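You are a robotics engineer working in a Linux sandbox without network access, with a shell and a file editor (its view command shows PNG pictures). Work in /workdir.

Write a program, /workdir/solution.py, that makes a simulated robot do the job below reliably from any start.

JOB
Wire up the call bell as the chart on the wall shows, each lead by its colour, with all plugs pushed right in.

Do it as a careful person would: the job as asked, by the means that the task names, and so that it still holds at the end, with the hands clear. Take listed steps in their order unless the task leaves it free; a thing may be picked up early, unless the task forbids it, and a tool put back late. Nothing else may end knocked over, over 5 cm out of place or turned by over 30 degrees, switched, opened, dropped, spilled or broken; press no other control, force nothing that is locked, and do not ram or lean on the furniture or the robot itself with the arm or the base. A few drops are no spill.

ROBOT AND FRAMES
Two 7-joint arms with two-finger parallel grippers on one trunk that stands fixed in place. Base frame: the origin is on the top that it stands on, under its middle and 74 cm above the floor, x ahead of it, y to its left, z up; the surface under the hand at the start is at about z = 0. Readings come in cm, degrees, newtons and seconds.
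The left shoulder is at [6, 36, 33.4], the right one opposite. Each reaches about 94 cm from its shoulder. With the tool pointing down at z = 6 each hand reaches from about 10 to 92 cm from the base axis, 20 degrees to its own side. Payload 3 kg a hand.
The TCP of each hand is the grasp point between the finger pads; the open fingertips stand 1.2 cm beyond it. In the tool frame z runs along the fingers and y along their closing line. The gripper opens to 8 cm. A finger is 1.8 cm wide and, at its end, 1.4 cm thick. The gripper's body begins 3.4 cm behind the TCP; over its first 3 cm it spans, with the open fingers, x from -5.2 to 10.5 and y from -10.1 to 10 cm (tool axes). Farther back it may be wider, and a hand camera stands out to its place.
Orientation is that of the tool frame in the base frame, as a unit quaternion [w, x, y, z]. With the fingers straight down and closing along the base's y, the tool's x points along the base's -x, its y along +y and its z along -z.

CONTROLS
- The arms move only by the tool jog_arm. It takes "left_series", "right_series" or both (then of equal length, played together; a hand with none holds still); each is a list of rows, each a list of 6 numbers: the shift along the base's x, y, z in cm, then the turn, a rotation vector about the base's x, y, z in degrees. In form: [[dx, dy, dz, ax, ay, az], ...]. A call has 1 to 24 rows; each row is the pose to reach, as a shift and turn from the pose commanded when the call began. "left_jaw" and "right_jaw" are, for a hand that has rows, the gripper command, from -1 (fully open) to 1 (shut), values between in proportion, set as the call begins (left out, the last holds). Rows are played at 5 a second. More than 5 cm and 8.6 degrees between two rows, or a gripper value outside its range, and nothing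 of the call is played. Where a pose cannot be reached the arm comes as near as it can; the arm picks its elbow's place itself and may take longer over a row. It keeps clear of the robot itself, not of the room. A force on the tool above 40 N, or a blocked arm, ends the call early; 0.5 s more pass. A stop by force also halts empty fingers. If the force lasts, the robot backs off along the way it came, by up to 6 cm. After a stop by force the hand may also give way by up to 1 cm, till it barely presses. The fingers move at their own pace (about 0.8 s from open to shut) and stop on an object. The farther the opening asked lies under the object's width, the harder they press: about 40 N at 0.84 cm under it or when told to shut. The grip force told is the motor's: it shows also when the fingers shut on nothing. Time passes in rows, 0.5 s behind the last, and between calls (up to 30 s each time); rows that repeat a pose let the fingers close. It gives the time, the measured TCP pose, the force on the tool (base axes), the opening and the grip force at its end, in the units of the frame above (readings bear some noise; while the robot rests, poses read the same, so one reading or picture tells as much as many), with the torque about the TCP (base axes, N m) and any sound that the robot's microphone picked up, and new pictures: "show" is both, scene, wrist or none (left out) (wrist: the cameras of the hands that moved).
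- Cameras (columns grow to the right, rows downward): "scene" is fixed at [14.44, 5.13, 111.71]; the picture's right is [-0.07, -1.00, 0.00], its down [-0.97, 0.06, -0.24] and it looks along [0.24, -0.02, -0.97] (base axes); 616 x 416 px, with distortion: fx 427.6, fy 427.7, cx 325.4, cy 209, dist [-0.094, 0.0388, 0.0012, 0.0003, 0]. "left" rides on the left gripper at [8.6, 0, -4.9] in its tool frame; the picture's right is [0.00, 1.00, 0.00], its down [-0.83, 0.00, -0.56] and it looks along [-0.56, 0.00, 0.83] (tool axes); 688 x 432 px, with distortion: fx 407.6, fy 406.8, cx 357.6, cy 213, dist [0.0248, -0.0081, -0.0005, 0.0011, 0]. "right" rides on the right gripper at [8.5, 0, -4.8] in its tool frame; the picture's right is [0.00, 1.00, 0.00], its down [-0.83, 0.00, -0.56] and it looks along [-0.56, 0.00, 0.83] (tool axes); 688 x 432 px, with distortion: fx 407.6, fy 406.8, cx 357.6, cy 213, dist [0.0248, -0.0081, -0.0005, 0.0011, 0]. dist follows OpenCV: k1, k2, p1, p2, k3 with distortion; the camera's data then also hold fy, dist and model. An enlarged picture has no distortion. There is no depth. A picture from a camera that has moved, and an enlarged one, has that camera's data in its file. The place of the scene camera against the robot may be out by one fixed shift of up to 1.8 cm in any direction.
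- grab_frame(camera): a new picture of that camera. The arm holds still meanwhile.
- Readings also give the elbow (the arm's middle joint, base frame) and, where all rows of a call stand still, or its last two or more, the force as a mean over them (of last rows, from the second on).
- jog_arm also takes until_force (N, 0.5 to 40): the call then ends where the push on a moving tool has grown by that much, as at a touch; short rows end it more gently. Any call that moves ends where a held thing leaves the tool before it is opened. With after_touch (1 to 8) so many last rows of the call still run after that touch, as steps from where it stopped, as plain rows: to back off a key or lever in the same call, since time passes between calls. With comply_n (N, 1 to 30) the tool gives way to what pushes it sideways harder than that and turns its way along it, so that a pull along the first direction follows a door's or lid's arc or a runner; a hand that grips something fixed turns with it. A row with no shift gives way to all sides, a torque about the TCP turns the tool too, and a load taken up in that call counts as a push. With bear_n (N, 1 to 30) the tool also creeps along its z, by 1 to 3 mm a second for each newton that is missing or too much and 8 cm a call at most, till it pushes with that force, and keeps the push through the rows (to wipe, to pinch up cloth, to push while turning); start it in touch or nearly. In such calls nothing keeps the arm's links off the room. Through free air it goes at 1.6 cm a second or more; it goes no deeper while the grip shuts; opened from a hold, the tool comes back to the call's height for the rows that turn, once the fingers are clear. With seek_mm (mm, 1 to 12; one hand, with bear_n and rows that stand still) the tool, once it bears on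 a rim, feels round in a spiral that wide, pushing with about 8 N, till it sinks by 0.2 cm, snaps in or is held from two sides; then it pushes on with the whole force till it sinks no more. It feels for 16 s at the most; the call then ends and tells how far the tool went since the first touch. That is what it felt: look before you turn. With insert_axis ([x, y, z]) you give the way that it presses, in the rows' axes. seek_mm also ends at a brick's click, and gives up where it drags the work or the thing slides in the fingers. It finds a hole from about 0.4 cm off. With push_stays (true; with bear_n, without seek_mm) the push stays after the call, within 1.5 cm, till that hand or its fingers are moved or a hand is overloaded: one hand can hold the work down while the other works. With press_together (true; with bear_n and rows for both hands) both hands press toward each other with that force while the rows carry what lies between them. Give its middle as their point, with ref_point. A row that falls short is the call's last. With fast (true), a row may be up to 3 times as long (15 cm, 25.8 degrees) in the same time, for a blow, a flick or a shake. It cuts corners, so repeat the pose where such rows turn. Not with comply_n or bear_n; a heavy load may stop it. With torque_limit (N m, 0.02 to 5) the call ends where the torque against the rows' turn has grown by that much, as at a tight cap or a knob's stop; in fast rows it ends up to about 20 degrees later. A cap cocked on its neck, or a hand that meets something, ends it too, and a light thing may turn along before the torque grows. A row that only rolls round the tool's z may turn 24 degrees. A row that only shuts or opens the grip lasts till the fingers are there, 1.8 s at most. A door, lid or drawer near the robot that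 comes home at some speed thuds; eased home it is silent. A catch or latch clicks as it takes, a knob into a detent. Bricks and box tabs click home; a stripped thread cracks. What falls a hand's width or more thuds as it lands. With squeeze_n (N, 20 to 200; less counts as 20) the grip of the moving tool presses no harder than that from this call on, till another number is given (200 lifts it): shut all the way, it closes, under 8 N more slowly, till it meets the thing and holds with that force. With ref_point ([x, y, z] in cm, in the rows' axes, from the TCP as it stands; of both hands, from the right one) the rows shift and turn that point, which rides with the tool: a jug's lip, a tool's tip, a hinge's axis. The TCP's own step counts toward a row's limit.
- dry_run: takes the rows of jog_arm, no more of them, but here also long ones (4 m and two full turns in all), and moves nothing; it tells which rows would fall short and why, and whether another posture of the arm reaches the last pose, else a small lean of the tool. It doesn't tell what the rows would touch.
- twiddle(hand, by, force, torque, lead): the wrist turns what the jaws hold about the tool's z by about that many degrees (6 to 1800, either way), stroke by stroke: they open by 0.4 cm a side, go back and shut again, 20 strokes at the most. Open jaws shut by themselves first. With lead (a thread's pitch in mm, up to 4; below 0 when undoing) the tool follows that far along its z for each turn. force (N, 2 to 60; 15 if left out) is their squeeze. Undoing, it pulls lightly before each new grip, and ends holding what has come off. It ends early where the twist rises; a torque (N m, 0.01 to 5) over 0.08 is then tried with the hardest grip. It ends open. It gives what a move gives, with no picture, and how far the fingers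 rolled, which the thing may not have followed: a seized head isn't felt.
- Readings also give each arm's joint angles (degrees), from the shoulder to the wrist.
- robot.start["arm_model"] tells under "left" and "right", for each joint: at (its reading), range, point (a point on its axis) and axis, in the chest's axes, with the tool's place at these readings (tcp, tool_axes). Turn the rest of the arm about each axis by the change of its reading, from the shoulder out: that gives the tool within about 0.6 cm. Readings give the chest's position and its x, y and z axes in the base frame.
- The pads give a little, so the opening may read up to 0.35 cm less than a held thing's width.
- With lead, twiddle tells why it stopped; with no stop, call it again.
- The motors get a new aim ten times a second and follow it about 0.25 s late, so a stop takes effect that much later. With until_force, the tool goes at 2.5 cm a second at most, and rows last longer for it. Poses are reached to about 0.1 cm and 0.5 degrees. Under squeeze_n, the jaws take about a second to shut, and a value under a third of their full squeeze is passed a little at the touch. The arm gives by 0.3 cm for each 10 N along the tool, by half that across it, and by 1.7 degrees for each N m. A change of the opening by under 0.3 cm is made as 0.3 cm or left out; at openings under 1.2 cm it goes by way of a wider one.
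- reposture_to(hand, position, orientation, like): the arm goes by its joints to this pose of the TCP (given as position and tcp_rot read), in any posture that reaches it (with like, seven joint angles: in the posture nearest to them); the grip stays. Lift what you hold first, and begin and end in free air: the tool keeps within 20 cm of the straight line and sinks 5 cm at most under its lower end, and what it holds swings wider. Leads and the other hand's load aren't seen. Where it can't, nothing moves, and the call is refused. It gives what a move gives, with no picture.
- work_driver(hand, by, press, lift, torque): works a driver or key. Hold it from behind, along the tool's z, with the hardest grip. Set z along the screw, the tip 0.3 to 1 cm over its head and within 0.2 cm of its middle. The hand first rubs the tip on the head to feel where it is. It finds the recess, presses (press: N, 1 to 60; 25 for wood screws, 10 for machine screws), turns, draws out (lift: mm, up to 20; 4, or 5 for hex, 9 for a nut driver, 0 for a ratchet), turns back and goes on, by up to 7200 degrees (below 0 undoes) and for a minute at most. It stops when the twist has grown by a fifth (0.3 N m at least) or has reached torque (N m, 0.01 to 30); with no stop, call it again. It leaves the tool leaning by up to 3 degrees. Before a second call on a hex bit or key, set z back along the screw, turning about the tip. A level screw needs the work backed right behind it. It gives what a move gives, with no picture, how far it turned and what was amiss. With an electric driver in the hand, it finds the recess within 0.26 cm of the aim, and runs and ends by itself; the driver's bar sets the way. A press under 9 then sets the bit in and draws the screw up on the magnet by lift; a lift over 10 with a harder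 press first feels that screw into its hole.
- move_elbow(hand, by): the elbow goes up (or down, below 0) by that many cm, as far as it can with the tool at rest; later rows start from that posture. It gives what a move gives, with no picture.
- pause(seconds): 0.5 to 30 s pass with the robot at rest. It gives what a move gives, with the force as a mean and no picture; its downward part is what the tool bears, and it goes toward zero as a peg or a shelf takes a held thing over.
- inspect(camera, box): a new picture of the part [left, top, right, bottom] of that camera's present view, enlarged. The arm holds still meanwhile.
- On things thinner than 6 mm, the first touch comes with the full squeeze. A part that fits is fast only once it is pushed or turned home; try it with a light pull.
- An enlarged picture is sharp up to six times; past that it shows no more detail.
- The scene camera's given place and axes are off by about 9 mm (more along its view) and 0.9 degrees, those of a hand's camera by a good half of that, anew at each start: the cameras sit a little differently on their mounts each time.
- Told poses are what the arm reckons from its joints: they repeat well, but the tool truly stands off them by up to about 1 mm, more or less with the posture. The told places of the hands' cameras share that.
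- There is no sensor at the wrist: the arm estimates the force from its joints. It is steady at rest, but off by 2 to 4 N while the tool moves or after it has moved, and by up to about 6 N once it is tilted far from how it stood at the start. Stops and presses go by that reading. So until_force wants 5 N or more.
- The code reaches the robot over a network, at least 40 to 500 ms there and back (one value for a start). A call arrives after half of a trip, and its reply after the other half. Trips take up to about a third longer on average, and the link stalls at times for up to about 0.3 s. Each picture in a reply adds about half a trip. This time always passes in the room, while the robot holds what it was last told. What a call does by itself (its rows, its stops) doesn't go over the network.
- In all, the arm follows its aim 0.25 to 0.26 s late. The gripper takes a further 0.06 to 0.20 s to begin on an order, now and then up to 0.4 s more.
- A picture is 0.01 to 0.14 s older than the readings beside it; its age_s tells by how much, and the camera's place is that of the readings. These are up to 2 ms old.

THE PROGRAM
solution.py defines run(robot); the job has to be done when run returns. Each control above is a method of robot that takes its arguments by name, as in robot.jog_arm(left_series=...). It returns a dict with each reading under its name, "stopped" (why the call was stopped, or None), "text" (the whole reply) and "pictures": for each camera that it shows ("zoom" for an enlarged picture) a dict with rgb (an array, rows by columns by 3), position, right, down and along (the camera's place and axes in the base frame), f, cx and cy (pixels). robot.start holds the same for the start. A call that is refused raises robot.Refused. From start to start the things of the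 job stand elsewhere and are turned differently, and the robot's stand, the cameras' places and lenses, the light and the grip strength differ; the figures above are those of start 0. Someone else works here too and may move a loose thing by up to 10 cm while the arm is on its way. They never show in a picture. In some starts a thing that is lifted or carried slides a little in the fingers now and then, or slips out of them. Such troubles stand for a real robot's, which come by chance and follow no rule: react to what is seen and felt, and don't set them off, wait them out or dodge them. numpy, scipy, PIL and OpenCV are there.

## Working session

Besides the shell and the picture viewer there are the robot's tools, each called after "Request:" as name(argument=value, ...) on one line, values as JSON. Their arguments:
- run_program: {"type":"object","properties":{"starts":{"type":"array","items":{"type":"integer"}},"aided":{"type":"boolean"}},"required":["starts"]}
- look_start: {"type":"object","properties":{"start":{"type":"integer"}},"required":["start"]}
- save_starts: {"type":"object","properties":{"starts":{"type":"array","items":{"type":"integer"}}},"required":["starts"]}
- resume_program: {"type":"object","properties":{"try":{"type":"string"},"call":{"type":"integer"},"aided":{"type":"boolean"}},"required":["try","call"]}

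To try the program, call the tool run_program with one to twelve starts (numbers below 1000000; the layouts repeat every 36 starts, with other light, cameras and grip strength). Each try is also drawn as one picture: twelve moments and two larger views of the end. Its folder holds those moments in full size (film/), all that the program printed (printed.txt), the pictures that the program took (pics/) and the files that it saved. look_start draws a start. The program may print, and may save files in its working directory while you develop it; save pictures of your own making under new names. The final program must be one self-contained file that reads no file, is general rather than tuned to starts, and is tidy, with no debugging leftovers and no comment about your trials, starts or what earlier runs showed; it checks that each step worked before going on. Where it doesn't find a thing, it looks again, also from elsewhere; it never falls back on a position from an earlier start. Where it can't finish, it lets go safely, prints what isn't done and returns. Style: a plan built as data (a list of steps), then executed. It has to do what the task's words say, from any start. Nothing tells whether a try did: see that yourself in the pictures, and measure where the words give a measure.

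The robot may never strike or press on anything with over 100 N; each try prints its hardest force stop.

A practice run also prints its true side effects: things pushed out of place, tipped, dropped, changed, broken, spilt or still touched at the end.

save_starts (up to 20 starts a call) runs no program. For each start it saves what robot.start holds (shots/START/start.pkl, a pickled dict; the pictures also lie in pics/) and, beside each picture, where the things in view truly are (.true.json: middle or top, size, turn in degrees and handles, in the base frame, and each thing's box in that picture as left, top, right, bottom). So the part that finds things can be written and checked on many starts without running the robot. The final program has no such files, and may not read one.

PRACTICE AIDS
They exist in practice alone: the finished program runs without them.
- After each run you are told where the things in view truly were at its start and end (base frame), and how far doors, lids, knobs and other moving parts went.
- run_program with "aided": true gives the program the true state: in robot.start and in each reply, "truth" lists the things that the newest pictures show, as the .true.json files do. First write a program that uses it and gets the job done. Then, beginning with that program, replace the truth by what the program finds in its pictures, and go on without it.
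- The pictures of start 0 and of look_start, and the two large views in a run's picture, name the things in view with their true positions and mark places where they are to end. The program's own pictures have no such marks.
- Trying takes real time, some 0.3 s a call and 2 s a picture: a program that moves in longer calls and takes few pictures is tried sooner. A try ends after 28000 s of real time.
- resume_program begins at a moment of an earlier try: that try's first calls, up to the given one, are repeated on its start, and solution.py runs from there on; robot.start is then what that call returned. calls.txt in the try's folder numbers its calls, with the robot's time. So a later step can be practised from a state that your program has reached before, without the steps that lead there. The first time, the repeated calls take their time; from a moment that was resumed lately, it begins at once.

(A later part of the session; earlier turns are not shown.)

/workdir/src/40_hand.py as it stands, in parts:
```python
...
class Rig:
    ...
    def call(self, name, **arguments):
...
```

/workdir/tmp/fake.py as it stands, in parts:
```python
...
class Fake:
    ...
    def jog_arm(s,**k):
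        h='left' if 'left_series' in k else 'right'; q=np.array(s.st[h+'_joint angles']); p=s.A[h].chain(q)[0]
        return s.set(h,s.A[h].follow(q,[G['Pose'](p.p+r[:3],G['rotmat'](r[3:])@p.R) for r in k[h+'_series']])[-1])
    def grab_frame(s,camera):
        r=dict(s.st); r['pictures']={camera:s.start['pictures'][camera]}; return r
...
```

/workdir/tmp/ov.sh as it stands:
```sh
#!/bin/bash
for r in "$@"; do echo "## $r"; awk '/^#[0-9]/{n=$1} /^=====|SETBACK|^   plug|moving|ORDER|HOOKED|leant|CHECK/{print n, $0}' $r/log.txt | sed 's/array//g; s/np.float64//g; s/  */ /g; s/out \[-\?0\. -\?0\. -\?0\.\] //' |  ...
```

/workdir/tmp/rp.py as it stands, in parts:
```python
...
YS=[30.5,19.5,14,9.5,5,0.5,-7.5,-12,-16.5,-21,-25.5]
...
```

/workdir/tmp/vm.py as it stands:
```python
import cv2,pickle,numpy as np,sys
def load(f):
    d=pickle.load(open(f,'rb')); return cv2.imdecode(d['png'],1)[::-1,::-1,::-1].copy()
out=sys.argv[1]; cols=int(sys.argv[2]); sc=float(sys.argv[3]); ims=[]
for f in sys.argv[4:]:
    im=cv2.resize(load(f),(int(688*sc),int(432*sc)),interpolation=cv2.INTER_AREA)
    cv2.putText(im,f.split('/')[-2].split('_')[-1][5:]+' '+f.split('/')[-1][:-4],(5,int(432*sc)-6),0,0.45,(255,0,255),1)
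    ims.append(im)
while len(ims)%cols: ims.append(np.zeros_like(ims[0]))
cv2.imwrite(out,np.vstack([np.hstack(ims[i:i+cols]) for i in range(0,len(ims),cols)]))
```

```bash
cd /workdir && cat > tmp/push.sh <<'E'
#!/bin/bash
# the pushes that did not snap
for r in "$@"; do echo "## $r"; awk '/INHAND/{buf=$0; on=1; next} on{buf=buf "\n" $0; k++} on&&/heard: snap/{on=0;k=0} on&&/SETBACK/{print buf; on=0;k=0}' $r/log.txt | grep -vE "reposture|picture|'right_jaw': -1|'left_jaw': -1" | sed "s/jog_arm //; s/ q=\[[^]]*\]//; s/'insert_axis[^]]*\]//; s/(left hand)//; s/(right hand)//; s/'until_force'/uf/; s/stopped in row/STOP/; s/: the force on the tool changed.*//; s/; the commanded.*//" | cut -c1-160; done
E
bash tmp/push.sh runs/013_start28 | head -70
```

```text
## runs/013_start28
   truth blue plug [46.4, -21.0, 4.9] 0.0 90 INHAND [ 0.03 -0.05  0.08]
#131 t=288.6 left 14 {uf: 8.0} -> p=[45.88, -20.97, 5.7] F=[0.2, -1.5, 1.8] o=1.24 g=45.1  STOP 8 
#132 t=291.5 left 22 {uf: 28} -> p=[46.78, -20.99, 5.79] F=[3.5, -0.3, 1.9] o=1.24 g=45.2  STOP 12 
#133 t=292.7 left 3 {} -> p=[46.78, -20.98, 5.77] F=[2.9, -0.6, 3.3] o=1.24 g=45.3  
#134 t=295.8 left 20 {uf: 36} -> p=[47.52, -21.01, 5.65] F=[3.4, -1.4, 3.4] o=1.24 g=45.4  STOP 13 
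#135 t=297.0 left 3 {} -> p=[47.52, -20.99, 5.65] F=[3.5, -2.2, 0.0] o=1.24 g=44.6  
#136 t=304.7 left 10 {uf: 16.0} -> p=[41.6, -19.25, 2.44] F=[1.4, -0.7, 3.5] o=1.24 g=44.7  
#137 t=306.1 left 3 {'left_jaw': 0.4} -> p=[41.6, -19.25, 2.44] F=[1.4, -0.6, 3.7] o=2.44 g=0.1  
#138 t=308.9 left 4 {uf: 10.0} -> p=[39.77, -19.26, 6.47] F=[0.7, -0.1, 1.4] o=2.44 g=0.1  
#139 t=315.9 left 8 {uf: 10.0, 'left_jaw': 0.4} -> p=[39.79, -19.32, 20.98] F=[0.5, -0.6, 1.1] o=2.44 g=0.0  
   CHECK blue -21 0.0 2.7 -0.01 0 False
SETBACK Setback('the plug did not snap in') 
   truth blue plug [46.4, -21.0, 5.0] 0.0 90 INHAND [ 0.04 -0.03  0.13]
#178 t=415.0 left 14 {uf: 8.0} -> p=[45.87, -20.95, 5.72] F=[0.8, -0.6, 1.1] o=1.27 g=45.1  STOP 8 
#179 t=417.9 left 22 {uf: 28} -> p=[46.72, -21.02, 5.8] F=[-3.1, -0.2, 2.7] o=1.27 g=45.5  STOP 12 
#180 t=419.1 left 3 {} -> p=[46.72, -21.02, 5.8] F=[-2.4, 0.2, 2.8] o=1.27 g=45.0  
#181 t=421.9 left 21 {uf: 36} -> p=[46.95, -21.04, 5.81] F=[0.4, 2.6, 4.0] o=1.27 g=45.2  STOP 11 
#182 t=423.1 left 3 {} -> p=[46.95, -21.04, 5.8] F=[0.2, 2.5, 4.0] o=1.27 g=44.9  
#183 t=430.5 left 11 {uf: 16.0} -> p=[42.01, -19.33, 2.28] F=[0.3, -0.2, 1.4] o=1.27 g=45.3  
#184 t=431.8 left 3 {'left_jaw': 0.4} -> p=[42.01, -19.33, 2.28] F=[0.2, -0.2, 1.5] o=2.38 g=0.1  
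#185 t=434.6 left 4 {uf: 10.0} -> p=[40.21, -19.8, 6.42] F=[1.6, -0.7, -0.7] o=2.38 g=0.1  
#186 t=441.7 left 8 {uf: 10.0, 'left_jaw': 0.4} -> p=[40.16, -19.81, 21.01] F=[-0.5, -1.1, 0.2] o=2.38 g=0.1  
   CHECK blue -21 0.0 2.7 -0.01 0 False
SETBACK Setback('the plug did not snap in') 
   truth blue plug [46.4, -20.9, 4.9] 0.0 90 INHAND [0.03 0.   0.05]
#245 t=590.3 left 14 {uf: 8.0} -> p=[45.91, -20.97, 5.71] F=[1.2, -2.6, 1.3] o=1.24 g=44.9  STOP 8 
#246 t=592.7 left 22 {uf: 28} -> p=[46.58, -20.99, 5.78] F=[-2.1, 0.3, 1.3] o=1.24 g=45.0  STOP 9 
#247 t=593.9 left 3 {} -> p=[46.58, -20.99, 5.78] F=[-1.4, -0.1, 0.8] o=1.24 g=45.4  
#248 t=598.2 left 21 {uf: 36} -> p=[48.6, -21.02, 5.74] F=[0.7, -0.1, 1.8] o=1.24 g=45.2  STOP 18 
#249 t=599.3 left 3 {} -> p=[48.6, -21.02, 5.74] F=[0.8, -0.2, 1.6] o=1.24 g=44.7  
#250 t=600.5 left 12 {uf: 16.0} -> p=[48.56, -20.98, 5.72] F=[-1.2, -0.3, 2.8] o=1.24 g=45.1  STOP 1 
#251 t=601.8 left 3 {'left_jaw': 0.4} -> p=[48.64, -21.02, 5.74] F=[0.1, -0.4, 2.5] o=2.35 g=0.0  
#252 t=604.6 left 4 {uf: 10.0} -> p=[46.75, -21.02, 9.79] F=[0.3, -0.2, 0.5] o=2.35 g=0.1  
#253 t=610.3 left 7 {uf: 10.0, 'left_jaw': 0.4} -> p=[46.74, -20.98, 20.96] F=[1.1, -0.4, 0.4] o=2.35 g=0.1  
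   CHECK blue -21 0.94 0.14 -0.11 1 True
SETBACK Setback('the plug did not snap in') 
   truth black plug [47.3, 30.6, 5.0] 0.0 90 INHAND [ 0.08 -0.08  0.04]
#471 t=1168.7 right 8 {uf: 8.0} -> p=[47.06, 30.58, 5.71] F=[2.4, 0.6, 0.2] o=1.24 g=45.3  STOP 6 
#472 t=1171.0 right 15 {uf: 28} -> p=[47.23, 30.59, 5.71] F=[0.1, -0.9, 1.8] o=1.24 g=44.6  STOP 8 
#473 t=1172.2 right 3 {} -> p=[47.22, 30.59, 5.71] F=[-2.0, -2.5, 0.8] o=1.24 g=44.6  
#474 t=1176.3 right 18 {uf: 36} -> p=[49.03, 30.62, 5.7] F=[-29.4, -14.9, 6.7] o=1.24 g=44.8  
#475 t=1177.5 right 3 {} -> p=[49.03, 30.61, 5.71] F=[-2.5, 0.1, 0.0] o=1.24 g=44.8  
#476 t=1189.6 right 13 {uf: 16.0} -> p=[33.18, 25.24, 2.46] F=[-0.1, 1.4, 4.5] o=1.27 g=44.8  
#477 t=1191.0 right 3 {'right_jaw': 0.4} -> p=[33.18, 25.24, 2.45] F=[-0.2, 1.3, 4.6] o=2.37 g=0.1  
#478 t=1193.7 right 4 {uf: 10.0} -> p=[31.33, 25.18, 6.54] F=[2.4, -1.3, 1.7] o=2.37 g=0.1  
#479 t=1200.8 right 8 {uf: 10.0, 'right_jaw': 0.4} -> p=[31.32, 25.22, 20.95] F=[-0.2, 1.3, 0.5] o=2.37 g=0.0  
   CHECK black 31 0.0 0.05 0.03 0 False
SETBACK Setback('the plug did not snap in') 
   truth black plug [47.3, 30.6, 5.0] 0.0 90 INHAND [ 0.12 -0.07  0.06]
#500 t=1257.8 right 8 {uf: 8.0} -> p=[46.94, 30.58, 5.73] F=[-0.4, 0.4, 3.1] o=1.24 g=45.2  STOP 6 
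#501 t=1260.2 right 16 {uf: 28} -> p=[47.24, 30.62, 5.73] F=[-0.2, 0.3, 0.1] o=1.24 g=45.0  STOP 9 
#502 t=1261.4 right 3 {} -> p=[47.25, 30.61, 5.74] F=[-0.1, 1.0, -0.7] o=1.24 g=44.8  
#503 t=1265.4 right 17 {uf: 36} -> p=[48.94, 30.61, 5.59] F=[-28.7, -14.9, 3.8] o=1.26 g=44.7  
#504 t=1266.6 right 3 {} -> p=[48.94, 30.59, 5.6] F=[-1.2, -0.9, 1.2] o=1.24 g=45.2  
#505 t=1279.2 right 14 {uf: 16.0} -> p=[31.63, 25.46, 2.46] F=[0.7, 0.8, 4.0] o=1.24 g=45.0  
#506 t=1280.7 right 3 {'right_jaw': 0.4} -> p=[31.63, 25.46, 2.45] F=[0.7, 0.7, 4.1] o=2.44 g=0.1  
#507 t=1283.5 right 4 {uf: 10.0} -> p=[29.76, 25.47, 6.56] F=[0.2, -2.2, 3.4] o=2.44 g=0.0  
#508 t=1290.5 right 8 {uf: 10.0, 'right_jaw': 0.4} -> p=[29.71, 25.48, 20.93] F=[2.1, -0.1, 0.8] o=2.44 g=0.0  
   CHECK black 31 0.0 0.05 0.03 0 False
SETBACK Setback('the plug did not snap in') 
   truth black plug [47.3, 30.5, 5.0] 0.0 90 INHAND [ 0.06 -0.09  0.07]
#548 t=1393.8 right 8 {uf: 8.0} -> p=[46.96, 30.6, 5.72] F=[-0.4, -1.4, 1.2] o=1.24 g=45.1  STOP 6 
#549 t=1396.3 right 16 {uf: 28} -> p=[47.29, 30.59, 5.76] F=[-2.8, -4.5, 2.7] o=1.24 g=45.3  STOP 10 
#550 t=1397.5 right 3 {} -> p=[47.29, 30.59, 5.76] F=[-2.8, -4.4, 2.9] o=1.24 g=44.7  
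#551 t=1401.5 right 17 {uf: 36} -> p=[49.05, 30.62, 5.79] F=[-27.8, -16.9, 8.1] o=1.24 g=45.2  
#552 t=1402.7 right 3 {} -> p=[49.05, 30.61, 5.78] F=[-1.0, -0.9, 0.0] o=1.24 g=44.8  
#553 t=1414.5 right 14 {uf: 16.0} -> p=[33.3, 25.97, 2.41] F=[1.5, 1.0, 4.5] o=1.27 g=45.0  
#554 t=1415.9 right 3 {'right_jaw': 0.4} -> p=[33.3, 25.97, 2.41] F=[1.4, 1.0, 4.7] o=2.37 g=0.0  
#555 t=1418.7 right 4 {uf: 10.0} -> p=[31.47, 26.01, 6.52] F=[-0.6, -0.6, 0.3] o=2.37 g=0.1  
```

```bash
cd /workdir && cat > tmp/sa.py <<'E'
exec(open('/workdir/tmp/rp.py').read())
for r in sys.argv[1:]:
    n=int(r.split('start')[1]); fs=sorted(glob.glob(r+'/s*.pk'))
    if not fs: continue
    s=pickle.load(open(fs[0],'rb')); P=np.array([d['place'] for d in s['sockets']]); sh=5 if n%36 in (4,19,25,29) else 0
    T=np.array([[50.5,y+sh,5.1] for y in YS]); E=P-T
    print(n,'x',E[[0,5,10],0],'y',E[[0,5,10],1],'z',E[[0,5,10],2],'mounts',s['mounts'][0],s['mounts'][1])
E
python3 tmp/sa.py runs/013_* runs/012_*; for r in runs/013_*; do echo -n "$r "; grep INHAND $r/log.txt | awk -F'[][]' '{split($2,a,","); printf "%s ", a[3]}'; echo; done
```

```text
0 x [ 0.01 -0.04 -0.08] y [0.03 0.02 0.07] z [-0.04 -0.05 -0.03] mounts [ 0.45  0.23  0.53 -0.23  0.08  0.05] [-0.51 -0.29 -1.4   0.27 -0.27  0.17]
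14 x [-0.1  -0.09 -0.07] y [0.09 0.09 0.08] z [-0.03 -0.06 -0.08] mounts [-0.4  -0.27  0.52 -0.11  0.09  0.01] [-0.56  0.21  0.14  0.19  0.09  0.14]
19 x [-0.13 -0.07 -0.03] y [0.02 0.04 0.07] z [0.03 0.   0.02] mounts [-0.09  0.49  0.14 -0.51 -0.71  0.27] [ 0.14 -0.22  0.2  -0.25 -0.4   0.  ]
2 x [0.02 0.04 0.04] y [-0.05 -0.05 -0.01] z [-0.04 -0.08 -0.07] mounts [-0.11  0.02  0.27 -0.19  0.37  0.53] [-0.05 -0.6   0.41  0.1  -0.1  -0.13]
21 x [-0.06 -0.04 -0.06] y [-0.04 -0.05 -0.06] z [-0.04 -0.04 -0.05] mounts [ 0.09  0.36  0.14  0.63 -0.56  0.15] [-0.01 -0.27  0.79  0.38  0.17 -0.38]
23 x [-0.1  -0.03  0.01] y [0.05 0.12 0.16] z [ 0.01 -0.04 -0.08] mounts [ 0.02  0.55 -0.13  0.12  0.27 -0.21] [-0.46 -0.19 -0.47 -0.1  -0.32 -0.26]
25 x [-0.03  0.03  0.09] y [ 0.   -0.    0.04] z [-0.06 -0.06 -0.03] mounts [ 0.34 -0.12  0.75 -0.   -0.14  0.11] [ 0.31 -0.24 -0.12  0.08 -0.61 -0.03]
28 x [-0.16 -0.08 -0.04] y [0.15 0.14 0.11] z [-0.15 -0.2  -0.24] mounts [-0.24 -0.87 -0.54  0.65  0.12  0.15] [ 0.65  0.26  0.56  0.27 -0.09  0.17]
29 x [-0.04 -0.05 -0.08] y [0.02 0.02 0.04] z [-0.13 -0.1  -0.08] mounts [-0.24 -0.25 -0.76 -0.56 -0.51 -0.23] [ 0.16  0.28  0.22  0.3  -0.47  0.45]
4 x [-0.05 -0.02 -0.01] y [0.09 0.1  0.15] z [ 0.   -0.02 -0.02] mounts [-0.46 -0.4   1.11  0.05  0.03 -0.56] [ 0.28  0.04  0.65  0.17  0.38 -0.04]
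5 x [0.12 0.08 0.04] y [-0.05 -0.09 -0.09] z [-0.17 -0.15 -0.14] mounts [ 0.03 -0.27 -1.31  0.16 -0.15  0.3 ] [ 0.68 -0.59 -1.49 -0.01  0.31  0.08]
6 x [-0.07 -0.02 -0.03] y [-0.11 -0.08 -0.05] z [0.04 0.02 0.02] mounts [ 0.66  0.15 -0.31 -0.15  0.1  -0.37] [0.42 0.2  0.29 0.01 0.03 0.07]
1 x [ 0.07  0.02 -0.03] y [0.07 0.05 0.07] z [0.06 0.07 0.06] mounts [ 0.03  0.04 -0.19  0.38  0.04 -0.13] [ 0.18  0.39 -0.16 -0.2   0.51  0.6 ]
8 x [ 0.06  0.02 -0.02] y [0.04 0.03 0.03] z [-0.02 -0.03 -0.04] mounts [ 0.49 -0.16  0.6   0.17  0.03 -0.5 ] [ 0.1  -0.46 -1.25 -0.38  0.54 -0.05]
runs/013_start0  5.1  5.1  5.1  5.1  5.1  5.1  5.1  5.1  5.3  5.0 
runs/013_start14  5.1  5.1  5.1  5.1  5.1  5.1  5.1  5.1  5.1  5.0 
runs/013_start19  5.1  5.2  5.1  5.1  5.1  5.1  5.1  5.1  5.1  5.1 
runs/013_start2  5.1  5.1  5.1  5.1  5.1  5.0  5.1  5.1  5.1  5.1 
runs/013_start21  5.1  5.1  5.1  5.0  5.1  5.0  5.1  5.1  5.1  5.0 
runs/013_start23  5.2  5.0  5.1  5.0  5.1  5.1  5.1  5.2  5.1  5.1 
runs/013_start25  5.1  5.1  5.1  5.1  5.1  5.2  5.2  5.1  5.1  5.1 
runs/013_start28  5.0  5.1  4.9  5.0  4.9  5.1  4.9  5.1  5.0  5.0  5.0  5.0  5.0  5.0 
runs/013_start29  5.1  5.1  5.2  5.1  5.1  5.1  5.0  5.0  5.1  5.1 
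runs/013_start4  5.1  5.1  5.1  5.2  5.1  5.1  5.1  5.1  5.0  5.1 
runs/013_start5  5.1  5.0  5.0  5.0  5.1  5.0  5.1  5.0  5.0 
runs/013_start6  5.1  5.1  5.1  5.1  5.2  5.1  5.1  5.2  5.2  5.1 
```

```bash
cd /workdir && bash tmp/push.sh runs/013_start{2,4,19,23} | grep -vE "jaw|uf: 10"
```

```text
## runs/013_start2
   truth yellow plug [46.4, -25.5, 5.0] 0.0 90 INHAND [-0.05  0.02 -0.01]
#183 t=446.8 left 15 {uf: 8.0} -> p=[46.15, -25.5, 5.82] F=[2.4, -0.8, 0.7] o=1.29 g=36.5  STOP 9 
#184 t=449.5 left 21 {uf: 28} -> p=[46.77, -25.56, 5.95] F=[0.6, 1.7, 0.8] o=1.29 g=36.8  STOP 10 
#185 t=450.7 left 3 {} -> p=[46.77, -25.52, 5.92] F=[0.5, 1.3, 2.4] o=1.29 g=37.2  
#186 t=453.5 left 21 {uf: 36} -> p=[47.11, -25.53, 5.91] F=[-0.4, 1.6, 2.5] o=1.29 g=37.4  STOP 11 
#187 t=454.7 left 3 {} -> p=[47.11, -25.54, 5.91] F=[-0.3, 1.7, 2.7] o=1.29 g=37.0  
#188 t=468.1 left 18 {uf: 16.0} -> p=[33.11, -12.06, 2.45] F=[0.3, 0.2, 1.4] o=1.29 g=37.0  
   CHECK yellow -26 0.0 0.04 0.03 0 False
SETBACK Setback('the plug did not snap in') 
## runs/013_start4
   truth blue plug [46.4, -15.9, 5.0] 0.0 90 INHAND [ 0.02 -0.03 -0.07]
#402 t=1066.4 left 15 {uf: 8.0} -> p=[46.14, -15.91, 5.94] F=[4.4, 0.5, 1.2] o=1.26 g=38.3  STOP 9 
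#403 t=1069.4 left 21 {uf: 28} -> p=[46.78, -15.92, 5.99] F=[-0.1, 1.9, 3.0] o=1.26 g=37.9  STOP 12 
#404 t=1070.7 left 3 {} -> p=[46.78, -15.91, 5.99] F=[3.3, -1.7, 0.3] o=1.26 g=38.0  
#405 t=1073.6 left 21 {uf: 36} -> p=[47.54, -15.91, 5.99] F=[14.5, -4.9, -1.2] o=1.29 g=38.1  STOP 11 
#406 t=1074.9 left 3 {} -> p=[47.53, -15.91, 5.98] F=[14.9, -5.2, -2.0] o=1.29 g=38.2  
#407 t=1076.2 left 14 {uf: 16.0} -> p=[47.27, -15.92, 6.01] F=[-2.3, 0.7, 0.9] o=1.29 g=37.9  STOP 1 
   CHECK blue -16 0.9 0.82 0.01 0 True
SETBACK Setback('the plug did not snap in') 
## runs/013_start19
   truth yellow plug [46.4, -20.5, 5.1] 0.0 90 INHAND [ 0.02 -0.07 -0.01]
#196 t=470.4 left 14 {uf: 8.0} -> p=[46.06, -20.48, 5.98] F=[1.8, -0.2, -1.3] o=1.26 g=40.2  STOP 9 
#197 t=473.4 left 21 {uf: 28} -> p=[46.68, -20.49, 5.94] F=[-0.6, 1.1, -1.6] o=1.26 g=39.9  STOP 12 
#198 t=474.5 left 3 {} -> p=[46.68, -20.49, 5.95] F=[-0.5, 0.4, -1.8] o=1.26 g=39.3  
#199 t=477.6 left 21 {uf: 36} -> p=[47.68, -20.41, 5.98] F=[11.0, -2.7, -3.0] o=1.26 g=39.7  STOP 12 
#200 t=478.8 left 3 {} -> p=[47.67, -20.39, 5.98] F=[12.2, -5.2, -3.6] o=1.26 g=40.4  
#201 t=480.0 left 20 {uf: 16.0} -> p=[47.47, -20.43, 5.99] F=[-2.2, 0.0, -1.5] o=1.26 g=39.9  STOP 1 
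   CHECK yellow -20 0.95 0.62 0.05 -1 True
SETBACK Setback('the plug did not snap in') 
## runs/013_start23
   truth red plug [46.3, -12.0, 5.0] 0.0 90 INHAND [-0.08 -0.13 -0.03]
#92 t=188.3 left 15 {uf: 8.0} -> p=[46.63, -11.88, 5.88] F=[1.7, 0.1, 1.6] o=1.25 g=37.7  STOP 11 
#93 t=190.4 left 18 {uf: 28} -> p=[46.85, -11.96, 5.94] F=[1.8, 1.3, 1.5] o=1.25 g=38.1  STOP 8 
#94 t=191.6 left 3 {} -> p=[46.84, -11.91, 5.93] F=[5.9, -1.7, -1.4] o=1.25 g=37.4  
#95 t=194.2 left 20 {uf: 36} -> p=[47.41, -11.86, 5.99] F=[11.0, -1.1, 0.2] o=1.28 g=37.9  STOP 10 
#96 t=195.4 left 3 {} -> p=[47.41, -11.86, 5.98] F=[11.5, -3.0, -1.2] o=1.28 g=38.2  
#97 t=196.6 left 15 {uf: 16.0} -> p=[47.22, -11.88, 5.91] F=[-1.5, 0.6, -0.2] o=1.28 g=38.1  STOP 1 
   CHECK red -12 0.92 0.81 0.01 -1 True
SETBACK Setback('the plug did not snap in') 
```

```bash
cd /workdir && sed -n '129,133p' runs/013_start28/calls.txt | cut -c1-160; cp solution.py tmp/sol_013.py; cat > solution.py <<'E'
import numpy as np
def show(tag, r, h='left'):
    extra = [l for l in r['text'].split('\n') if 'heard' in l or 'went since' in l]
    print(tag, r['time'], r[h+'_position'], r[h+'_tcp_rot'], 'F', r[h+'_force'], 'M', r[h+'_moment'], (r['stopped'] or '')[:70], extra)
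def run(robot):
    show('start', robot.start)
    rows = lambda d, s: [[min(d, s*(i+1)), 0, 0, 0, 0, 0] for i in range(int(np.ceil(d/s)))]
    r = robot.jog_arm(left_series=rows(3.6, .3), until_force=8); show('touch', r)
    r = robot.jog_arm(left_series=rows(4.0, .2), until_force=36, comply_n=3); show('comply', r)
    r = robot.pause(seconds=0.5); show('pause', r)
    r = robot.grab_frame(camera='left'); print([(t['centre'], t['yaw'], t['tilt']) for t in r['truth'] if t['name']=='blue plug'])
E
```

```text
129 286.2 s jog_arm
130 286.3 s inspect
131 288.6 s jog_arm
132 291.5 s jog_arm
133 292.7 s jog_arm
```

Request:
resume_program(try="013_start28", call=130, aided=true)

```text
start 28: the program ran to its end; ended at 294 s after 4 calls; force stops 1, the hardest at 40 N; side effects: bell blue lead b is still touched; picture: runs/014_start28/film.png
truly, at the start (base frame, cm): black lead middle [19.6, 21.6, 0.7]; black plug middle [31.3, 24.7, 1.3], turned -91.0 degrees; black plug middle [31.1, 17.9, 1.3], turned -91.0 degrees; green lead middle [19.1, 12.9, 0.7]; green plug middle [32.1, 12.5, 1.3], turned -107.0 degrees; green plug middle [30.1, 6.0, 1.3], turned -107.0 degrees; red lead middle [31.8, 3.7, 0.9]; red plug middle [44.8, 2.7, 1.3], turned -109.0 degrees; red plug middle [42.6, -3.7, 1.3], turned -109.0 degrees; yellow lead middle [22.1, -14.0, 0.8]; yellow plug middle [33.9, -8.5, 1.3], turned -80.0 degrees; yellow plug middle [35.0, -15.1, 1.3], turned -80.0 degrees; blue lead middle [31.5, -15.6, 0.9]; blue plug middle [44.2, -12.7, 1.3], turned -92.0 degrees; blue plug middle [43.9, -19.5, 1.3], turned -92.0 degrees
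truly, at the end (base frame, cm): black plug middle [31.3, 24.7, 1.3], turned -91.0 degrees; green lead middle [23.3, 7.3, 0.8]; green plug middle [32.6, 12.8, 1.3], turned -93.0 degrees; green plug middle [38.4, 4.4, 1.3], turned -94.0 degrees; red lead middle [39.6, 1.2, 2.7]; red plug middle [50.0, 14.0, 5.1], turned -90.0 degrees; red plug middle [50.0, -12.0, 5.1], turned -90.0 degrees; yellow lead middle [21.9, -14.4, 0.8]; yellow plug middle [34.7, -16.6, 1.3], turned -79.0 degrees; blue lead middle [35.6, -17.7, 1.9]; blue plug middle [45.5, -14.9, 1.3], turned -105.0 degrees; blue plug middle [50.0, -21.0, 5.1], turned -90.0 degrees
start 286.3 [44.15, -20.94, 5.67] [0.207, 0.0, 0.978, 0.001] F [0.1, -1.3, 2.8] M [0.09, 0.23, 0.19]  []
touch 288.6 [45.88, -20.97, 5.72] [0.206, 0.0, 0.979, 0.001] F [0.2, -1.5, 1.8] M [-0.02, 0.09, -0.07] stopped in row 8 (left hand): the force on the tool changed by as much []
comply 293.1 [48.33, -20.97, 5.87] [0.198, 0.001, 0.98, 0.001] F [-29.7, -1.0, 1.6] M [-0.09, 0.19, -0.03]  ['heard: snap']
pause 294.2 [48.38, -20.97, 5.88] [0.198, 0.001, 0.98, 0.001] F [-29.4, -0.9, 2.2] M [-0.07, 0.19, 0.05]  []
[([45.5, -14.9, 1.3], -105.0, 90), ([50.0, -21.0, 5.1], -90.0, 90)]
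```

```bash
cd /workdir && cat > solution.py <<'E'
import numpy as np
def show(tag, r, h='left'):
    extra = [l for l in r['text'].split('\n') if 'heard' in l or 'went since' in l]
    print(tag, r['time'], r[h+'_position'], 'F', r[h+'_force'], 'M', r[h+'_moment'], (r['stopped'] or '')[:20], extra, end=' ')
def run(robot):
    rows = lambda d, s: [[min(d, s*(i+1)), 0, 0, 0, 0, 0] for i in range(int(np.ceil(d/s)))]
    r = robot.jog_arm(left_series=[[0, -0.04, .27, 0, 0, 0]] * 3)
    r = robot.jog_arm(left_series=rows(1.5, .3))
    for i in range(14):
        r = robot.jog_arm(left_series=rows(.3, .1) + [[.3, 0, 0, 0, 0, 0]] * 2); show('s', r)
        r = robot.inspect(camera='left', box=[300, 200, 420, 280]); print([t['centre'] for t in r['truth'] if t['name']=='blue plug' and t['centre'][2] > 3])
E
```

```text
(no output)
```

Request:
resume_program(try="013_start28", call=130, aided=true)

```text
start 28: the program ran to its end; ended at 313 s after 30 calls; force stops 0; side effects: bell blue lead b is still touched; picture: runs/015_start28/film.png
truly, at the start (base frame, cm): black lead middle [19.6, 21.6, 0.7]; black plug middle [31.3, 24.7, 1.3], turned -91.0 degrees; black plug middle [31.1, 17.9, 1.3], turned -91.0 degrees; green lead middle [19.1, 12.9, 0.7]; green plug middle [32.1, 12.5, 1.3], turned -107.0 degrees; green plug middle [30.1, 6.0, 1.3], turned -107.0 degrees; red lead middle [31.8, 3.7, 0.9]; red plug middle [44.8, 2.7, 1.3], turned -109.0 degrees; red plug middle [42.6, -3.7, 1.3], turned -109.0 degrees; yellow lead middle [22.1, -14.0, 0.8]; yellow plug middle [33.9, -8.5, 1.3], turned -80.0 degrees; yellow plug middle [35.0, -15.1, 1.3], turned -80.0 degrees; blue lead middle [31.5, -15.6, 0.9]; blue plug middle [44.2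, -12.7, 1.3], turned -92.0 degrees; blue plug middle [43.9, -19.5, 1.3], turned -92.0 degrees
truly, at the end (base frame, cm): black plug middle [31.3, 24.7, 1.3], turned -91.0 degrees; green lead middle [23.3, 7.3, 0.8]; green plug middle [32.6, 12.8, 1.3], turned -93.0 degrees; green plug middle [38.4, 4.4, 1.3], turned -94.0 degrees; red lead middle [39.6, 1.2, 2.7]; red plug middle [50.0, 14.0, 5.1], turned -90.0 degrees; red plug middle [50.0, -12.0, 5.1], turned -90.0 degrees; yellow lead middle [21.9, -14.4, 0.8]; yellow plug middle [34.7, -16.6, 1.3], turned -79.0 degrees; blue lead middle [35.5, -17.8, 1.9]; blue plug middle [45.5, -14.9, 1.3], turned -105.0 degrees; blue plug middle [50.0, -21.0, 5.1], turned -90.0 degrees
s 290.7 [45.81, -20.98, 5.98] F [-4.5, -1.2, 2.7] M [-0.01, -0.07, 0.04]  [] [[48.1, -21.0, 5.2]]
s 292.4 [45.91, -21.02, 5.96] F [-8.6, 1.2, 2.9] M [-0.05, -0.01, 0.03]  [] [[48.2, -21.0, 5.2]]
s 294.0 [46.3, -21.0, 5.97] F [-7.5, 1.2, 2.0] M [-0.13, -0.11, -0.05]  [] [[48.6, -21.0, 5.2]]
s 295.7 [46.49, -21.0, 5.94] F [-7.8, 1.5, 3.1] M [0.04, 0.14, -0.03]  [] [[48.7, -21.0, 5.2]]
s 297.4 [46.58, -21.0, 5.94] F [-12.4, 1.9, 2.1] M [-0.05, 0.3, -0.02]  [] [[48.8, -21.0, 5.1]]
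s 299.2 [46.67, -21.04, 5.91] F [-18.1, 4.8, 2.5] M [0.06, 0.21, 0.24]  [] [[48.9, -21.0, 5.1]]
s 300.9 [46.78, -21.03, 5.84] F [-23.7, 5.8, 4.4] M [0.13, 0.24, 0.4]  [] [[49.0, -21.0, 5.1]]
s 302.6 [47.34, -20.99, 5.84] F [-18.0, 3.8, 0.4] M [-0.05, 0.26, 0.06]  [] [[49.5, -21.0, 5.1]]
s 304.3 [47.54, -20.99, 5.82] F [-19.2, 4.5, 0.6] M [-0.06, 0.11, 0.2]  [] [[49.7, -21.0, 5.1]]
s 306.0 [47.82, -21.0, 5.81] F [-19.6, 3.6, 1.7] M [-0.04, 0.29, 0.27]  ['heard: snap'] [[50.0, -21.0, 5.1]]
s 307.6 [47.83, -21.0, 5.81] F [-26.1, 6.5, 3.0] M [-0.03, 0.32, 0.29]  [] [[50.0, -21.0, 5.1]]
s 309.3 [48.05, -21.03, 5.8] F [-29.4, 8.3, 4.6] M [-0.11, 0.46, 0.38]  [] [[50.0, -21.0, 5.1]]
s 311.0 [48.38, -21.03, 5.81] F [-28.6, 6.6, 3.4] M [0.24, 0.36, 0.39]  [] [[50.0, -21.0, 5.1]]
s 312.7 [48.49, -21.02, 5.81] F [-33.4, 8.5, 3.7] M [0.0, -0.1, 0.25]  [] [[50.0, -21.0, 5.1]]
```

```bash
cd /workdir && grep -h INHAND runs/013_*/log.txt runs/012_*/log.txt | awk -F'[][]' '{n=split($4,a," "); m=0; for(i=1;i<=n;i++){v=a[i]<0?-a[i]:a[i]; if(v>m)m=v}; split($3,b," "); if(m>0.16||b[1]>1||b[1]<-1||b[2]!=90) print}'; bash tmp/ov.sh runs/013_start2 runs/013_start5 | grep -vE "CHECK|=====" | sed 's/cable 1[0-9]//; s/trouble 0.0//; s/ 1\.[0-9]\]/]/g'
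```

```text
   truth yellow plug [46.3, 0.5, 5.1] 1.0 88 INHAND [-0.05 -0.03  0.08]
   truth black plug [47.3, 19.6, 5.3] -1.0 89 INHAND [-0.14  0.04  0.24]
   truth green plug [46.3, 10.1, 5.1] 0.0 93 INHAND [-0.04  0.03  0.02]
   truth green plug [46.3, -2.4, 5.1] 0.0 89 INHAND [-0.02  0.07  0.01]
   truth green plug [46.4, 5.0, 5.1] 0.0 91 INHAND [-0.01  0.08  0.03]
   truth green plug [46.4, -7.5, 5.1] 2.0 85 INHAND [-0.02  0.04  0.1 ]
   truth red plug [46.3, 14.0, 5.1] 0.0 92 INHAND [-0.   -0.09  0.19]
   truth yellow plug [46.3, 0.5, 5.1] 0.0 89 INHAND [-0.   -0.13  0.21]
   truth yellow plug [46.4, -25.4, 4.9] 0.0 89 INHAND [0.01 0.01 0.09]
   truth green plug [46.3, 5.0, 5.1] 0.0 90 INHAND [-0.02 -0.14  0.2 ]
   truth red plug [46.4, -7.0, 5.2] 0.0 86 INHAND [ 0.02 -0.05  0.17]
   truth black plug [47.3, 24.5, 5.1] 0.0 91 INHAND [-0.04  0.    0.09]
   truth yellow plug [46.3, 5.6, 5.1] 0.0 92 INHAND [-0.07 -0.    0.03]
   truth green plug [46.3, -2.4, 5.1] 0.0 91 INHAND [-0.08 -0.02  0.02]
   truth blue plug [46.4, -21.1, 5.1] 0.0 90 INHAND [-0.06  0.    0.17]
   truth yellow plug [46.2, -25.6, 5.1] -1.0 88 INHAND [-0.27 -0.05  0.15]
   truth blue plug [46.3, 9.4, 5.2] 1.0 89 INHAND [-0.06 -0.01  0.07]
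   truth red plug [46.4, -11.9, 5.1] 0.0 87 INHAND [-0.03  0.02 -0.1 ]
   truth red plug [46.3, 14.1, 5.1] -1.0 93 INHAND [-0.11  0.01 -0.01]
   truth green plug [46.2, 5.2, 5.1] 0.0 90 INHAND [-0.2   0.09 -0.04]
   truth green plug [46.2, -7.3, 5.1] 0.0 90 INHAND [-0.17  0.07 -0.08]
   truth black plug [47.3, 30.6, 5.1] 0.0 90 INHAND [-0.19  0.04 -0.04]
## runs/013_start2
#57 plug red [45.2 7.1] -9 to 14 push 0.1 ('right', -0.0)  [(([44.1, 0.4,]), -15, (0.0))]
#82 plug red [44.9 -0.1] -16 to -12 push 0.0 ('left', 0.0)  []
#105 plug blue [ 36.5 -20.2] 18 to -21 push 0.0 ('left', 0.0)  [(([ 38.5, -26.6,]), -21, (0.0))]
#128 plug blue [ 41.8 -29.7] -19 to 9 push 0.0 ('left', -0.0)  []
#151 plug yellow [33.4 -6.8] 0 to 0 push 0.0 ('left', -0.0) out [-2.2 0. 0. ]  [(([ 33.2, -11.2,]), -52, (0.0))]
#174 plug yellow [ 34.6 -14.2] -56 to -26 push 0.0 ('left', 0.0)  []
#194 SETBACK Setback('the plug did not snap in') 
#203 plug yellow [ 34.5 -14.1] -58 to -26 push 0.0 ('left', 0.0)  []
#233 plug green [37.8 0.2] -26 to 5 push 12.5 ('right', -0.0) out [-0.9 0.5 0. ]  []
#233 moving lever 2 crowd 0.0 awk 2.1 [37.8 0.2] -> [34.9 2.1] -7 
#251 plug green [34.7 1.5] -16 to 5 push 0.0 ('right', -0.0)  [(([35.4, 13.1,]), 37, (2.2))]
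#274 plug green [36. 16.5] 7 to -8 push 0.0 ('right', 0.0)  []
#297 plug black [36.2 22.1] 68 to 30 push 0.0 ('right', -0.0)  [(([41.8, 19.6,]), -18, (0.0))]
#320 plug black [44. 19.8] 82 to 19 push 1.9 None  []
#320 SETBACK Blocked('a black plug lies where it cannot be taken') 
#350 plug black [44. 19.8] 82 to 19 push 1.8 None  []
#350 SETBACK Blocked('a black plug lies where it cannot be taken') 
#381 plug black [44. 19.8] 82 to 19 push 1.9 None  []
#381 SETBACK Blocked('a black plug lies where it cannot be taken') 
## runs/013_start5
#55 plug red [40.8 -3.3] 5 to -12 push 0.0 ('left', 0.0)  [(([40.1, 3.5,]), 34, (0.0))]
#79 plug red [40.4 4.3] 39 to 14 push 0.0 ('right', -0.0)  []
#102 plug green [39.8 8.8] 13 to 5 push 70.5 ('right', -0.0) out [-5.1 -1.2 0. ]  [(([38.3, 15.5,]), 30, (1.5))]
#102 moving lever 2 crowd 0.0 awk 2.0 [39.8 8.8] -> [33.8 8.6] 5 
#120 plug green [35.2 8.6] 19 to 5 push 0.0 ('right', -0.0)  [(([38.3, 15.4,]), 30, (2.0))]
#143 plug green [36.4 20.1] 33 to -8 push 0.0 ('right', 0.0) cable 8 []
#168 plug blue [ 43.2 -18.7] 9 to -21 push 0.0 ('left', 0.0)  [(([ 44.3, -25.4,]), 3, (0.0))]
#193 plug blue [ 44.7 -25.7] 10 to 9 push 0.0 ('left', -0.0)  []
#216 plug yellow [ 32.7 -16.2] -4 to -26 push 0.0 ('left', 0.0)  [(([33.1, -9.4,]), 61, (0.0))]
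#216 moving lever 0 crowd 0.0 awk 0.2 [33.1 -9.4] -> [ 40.5 -20.4] -23 
#235 plug yellow [ 40.3 -21.] -30 to -26 push 8.6 ('left', 0.0)  [(([ 35.8, -19.5, 1. ]), 30, (0.0))]
#235 moving lever 0 crowd 0.0 awk 1.6 [ 40.3 -21.] -> [ 42. -23.7] -18 
#254 plug yellow [ 41.3 -23.8] -27 to -26 push 9.1 ('left', 0.0)  [(([ 37.6, -21.4,]), 21, (0.0))]
#254 moving lever 0 crowd 0.0 awk 2.6 [ 41.3 -23.8] -> [ 39.9 -26.5] -17 
#273 plug yellow [ 39.7 -26.7] -21 to -26 push 0.0 ('left', 0.0)  [(([ 38.2, -21.7,]), 17, (1.1))]
#298 plug yellow [ 44.7 -20.9] 59 to 0 push 64.6 None out [-2. -3.3 -0. ]  []
#298 moving lever 4 crowd 0.3 awk 4.3 [ 44.7 -20.9] -> [ 42.1 -18.2] 41 
#323 plug yellow [ 47.7 -20.4] 35 to 0 push 22.6 None out [-4.3 -3. 0. ]  []
#323 moving lever 9 crowd 4.4 awk 4.2 [ 47.7 -20.4] -> [ 43.3 -17.5] 31 
#341 plug yellow [ 46.9 -21.8 1. ] 43 to 0 push 16.7 None out [-2.4 -2.2 -0. ]  []
#341 moving lever 6 crowd 0.1 awk 4.6 [ 46.9 -21.8 1. ] -> [ 44.1 -19.1] 30 
#359 plug yellow [ 47.5 -22.5] 28 to 0 push 13.1 None out [-2.5 -1.3 -0. ]  []
#359 moving lever 6 crowd 0.1 awk 4.5 [ 47.5 -22.5] -> [ 43. -18.] 29 
#377 plug yellow [ 47.7 -21.4] 29 to 0 push 28.1 None out [-3.7 -2. 0. ]  []
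#377 moving lever 7 crowd 0.1 awk 6.5 [ 47.7 -21.4] -> [ 43.2 -18.4] 28 
#395 plug yellow [ 44.6 -16.3] 60 to 0 push 44.7 None  []
#395 moving lever 1 crowd 0.8 awk 5.6 [ 44.6 -16.3] -> [ 42. -16.6] 41 
#404 SETBACK Blocked('a yellow plug lies where it cannot be taken') 
#414 plug black [31.5 20.1] 18 to 19 push 0.0 ('right', -0.0)  []
#456 plug black [35.2 0.4] -13 to 30 push 19.5 ('right', -0.0) out [-2.9 0.7 0. ]  []
#456 moving lever 1 crowd 0.0 awk 2.5 [35.2 0.4] -> [33.5 4.5] -32 
#474 plug black [31. 2.3] -77 to 30 push 0.0 ('left', 8.0)  []
#522 plug yellow [ 40.5 -15.3] 79 to 0 push 0.6 None out [-0.3 -1.4 -0. ]  []
#522 moving lever 10 crowd 0.7 awk 8.0 [ 40.5 -15.3] -> [ 44.5 -17.5] 33 
#540 plug yellow [ 41.6 -13.7] 75 to 0 push 53.5 None out [-1. -3.9 -0. ]  []
#540 moving lever 4 crowd 0.0 awk 6.5 [ 41.6 -13.7] -> [ 40.7 -17.1] 44 trouble 3.1
#558 plug yellow [ 37.2 -14.8] 92 to 0 push 0.0 None out [ 0. -0. -0.]  []
#558 moving lever 0 crowd 0.0 awk 2.7 [ 37.2 -14.8] -> [ 41.2 -15.1] 49 
#577 plug yellow [ 40.7 -14.5] 77 to 0 push 3.4 None out [-0.5 -2.1 -0. ]  []
#577 moving lever 1 crowd 0.0 awk 5.8 [ 40.7 -14.5] -> [ 43.1 -18.2] 35 
#595 plug yellow [ 42. -16.4] 73 to 0 push 2.9 None out [-1. -3.2 -0. ]  []
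#595 moving lever 9 crowd 0.0 awk 7.7 [ 42. -16.4] -> [ 41.2 -19.9] 40 trouble 1.6
#604 SETBACK Blocked('it is taking too long') 
#626 SETBACK Blocked('it is taking too long') 
```

```bash
cd /workdir && cat > tmp/tops.sh <<'E'
#!/bin/bash
# usage: tops.sh run call... : the top view of each study
r=$1; shift; fs=""
for n in "$@"; do f=$(ls runs/$r/v*_study.pkl | awk -v n=$n '{k=substr($0,index($0,"/v")+2,4)+0; if(k<=n) a[++i]=$0} END{print a[i-2]}'); fs="$fs $f"; done
python3 tmp/vm.py tmp/m.png 3 0.66 $fs
E
bash tmp/tops.sh 013_start5 216 235 273 298 323 395 414 456 558
```

```text
(no output)
```

View /workdir/tmp/m.png

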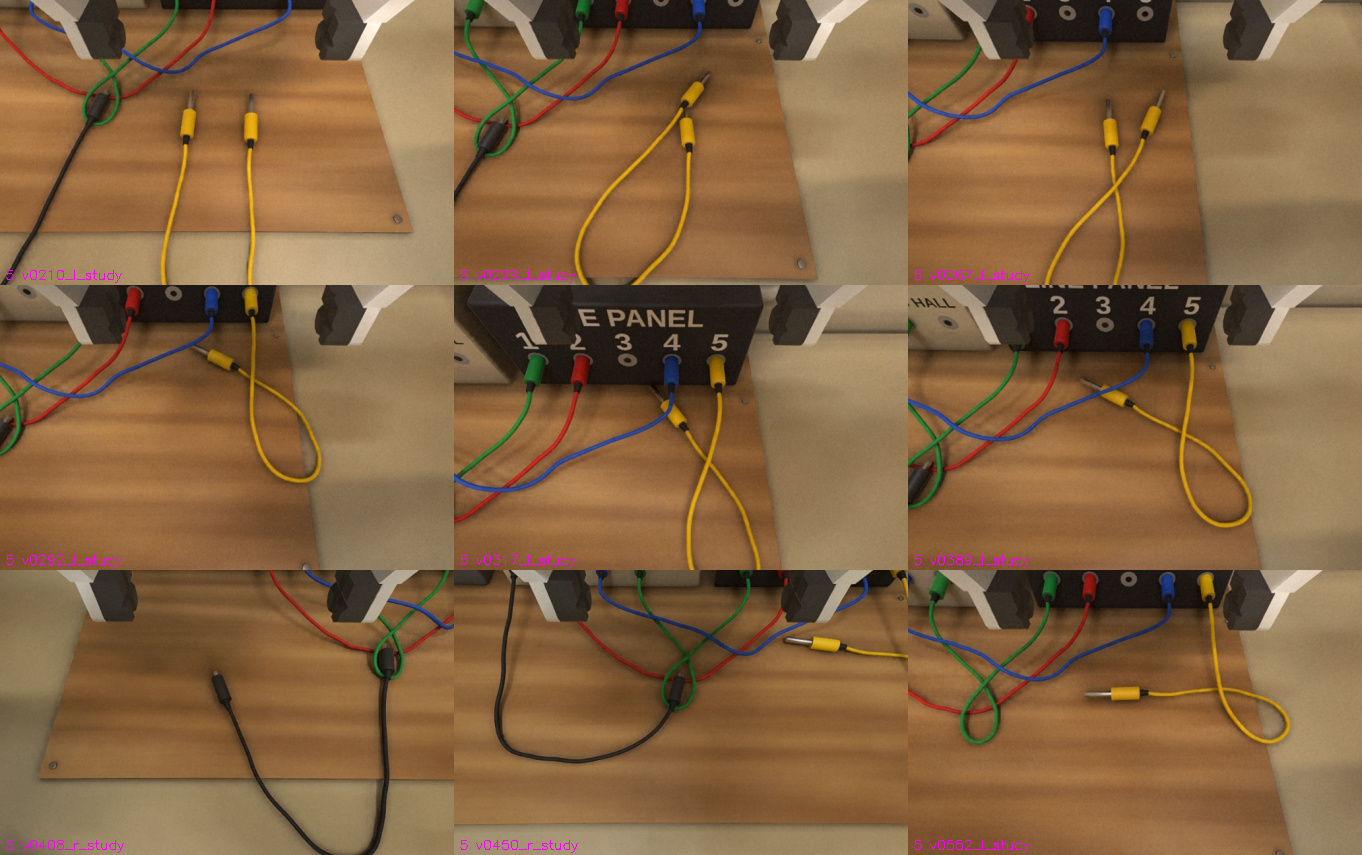

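```bash
cd /workdir && python3 tmp/vm.py tmp/m.png 3 0.66 $(ls runs/013_start2/v*scan_board.pkl | head -1) $(ls runs/013_start2/v02[2-9]*study.pkl runs/013_start2/v03[01]*study.pkl | awk 'NR%3==1'); bash tmp/ov.sh runs/013_start{14,21,25,29,4} | grep -B2 -A1 -E "SETBACK|HOOK" | grep -vE "CHECK|=====" | sed 's/cable 1[0-9]//; s/trouble 0.0//; s/ 1\.[0-9]\]/]/g'
```

```text
#315 plug yellow [ 39.2 -13.3] 40 to 1 push 0.0 None out [-3.6 -3. 0. ]  []
#315 moving lever 0 crowd 0.0 awk 1.6 [ 39.2 -13.3] -> [ 36.2 -16.3] 38 
#321 SETBACK Setback('the left arm has no room for its next move') 
--
#171 plug yellow [34. 1.7] 3 to 0 push 0.0 ('right', -0.0)  [(([39.4, -2.8,]), -12, (215.8))]
#171 moving lever 0 crowd 0.0 awk 3.0 [39.4 -2.8] -> [33.5 -9.4] -5 
#183 HOOKED 2.4 0
#185 HOOKED 8.0 0
#187 HOOKED 4.0 35
#189 HOOKED 4.0 -35
#191 HOOKED 2.4 -70
#192 SETBACK Setback('the left hand is caught in a cable') 
#194 HOOKED 2.4 0
#196 HOOKED 8.0 0
#198 HOOKED 4.0 35
--
#385 moving lever 0 crowd 0.2 awk 0.7 [32.9 3.5] -> [38. 6.9] -38 
#404 plug black [38. 6.7] -44 to 30 push 0.0 ('right', -0.0)  []
#408 SETBACK Setback('the right arm has no room for its next move') 
#419 plug black [38. 6.6] -44 to 30 push 0.0 ('right', -0.0)  []
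#423 SETBACK Setback('the right arm has no room for its next move') 
--
#170 plug blue [ 36.8 -15.3] 9 to -16 push 0.0 ('left', 0.0)  [(([ 37.8, -22. ,]), -24, (0.0))]
#193 plug blue [ 41. -28.7 0.7] -47 to 14 push 0.0 ('left', -0.0)  []
#198 SETBACK Setback('something lies under the fingers') 
#209 plug blue [ 41. -28.7 0.7] -47 to 14 push 0.0 ('left', -0.0)  []
#214 SETBACK Setback('something lies under the fingers') 
#225 plug blue [ 41. -28.7 0.7] -47 to 14 push 0.0 ('left', -0.0)  []
#225 moving lever 0 crowd 0.0 awk 0.5 [ 41. -28.7 0.7] -> [ 41.4 -23.8] -25 
#230 SETBACK Setback('something lies under the fingers') 
--
#304 plug yellow [ 33.6 -13.2] 5 to -20 push 0.0 ('left', 0.0)  [(([36.6, -6.9,]), 42, (0.0))]
#329 plug yellow [37.1 -5.7] 41 to 6 push 0.0 ('left', -0.0) out [-1. -0.8 -0. ]  []
#333 SETBACK Setback('the left arm has no room for its next move') 
--
#414 plug black [33.9 6.2] -2 to 36 push 0.0 ('right', -0.0)  []
#432 SETBACK Setback('the right arm has no room for its next move') 
--
#173 plug red [45.7 -0.6] 25 to -7 push 53.1 ('left', 0.0)  [(([34.9, 7.9,]), 44, (0.0))]
#173 moving lever 7 crowd 1.2 awk 3.8 [45.7 -0.6] -> [39.8 0.6] 13 
#182 HOOKED 2.4 0
#193 plug red [43.4 2.4] 36 to -7 push 74.5 ('left', 0.0) out [-3.7 -2.7 0. ]  [(([34.7, 7.3,]), 44, (0.4))]
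--
#393 plug blue [ 33.7 -14.7] -2 to -16 push 0.0 ('left', 0.0)  [(([ 32.7, -21.2,]), -40, (0.0))]
#413 SETBACK Setback('the plug did not snap in') 
#439 plug blue [ 34.5 -28.8 0.8] -63 to 15 push 0.0 ('left', -0.0)  []
#444 SETBACK Setback('something lies under the fingers') 
```

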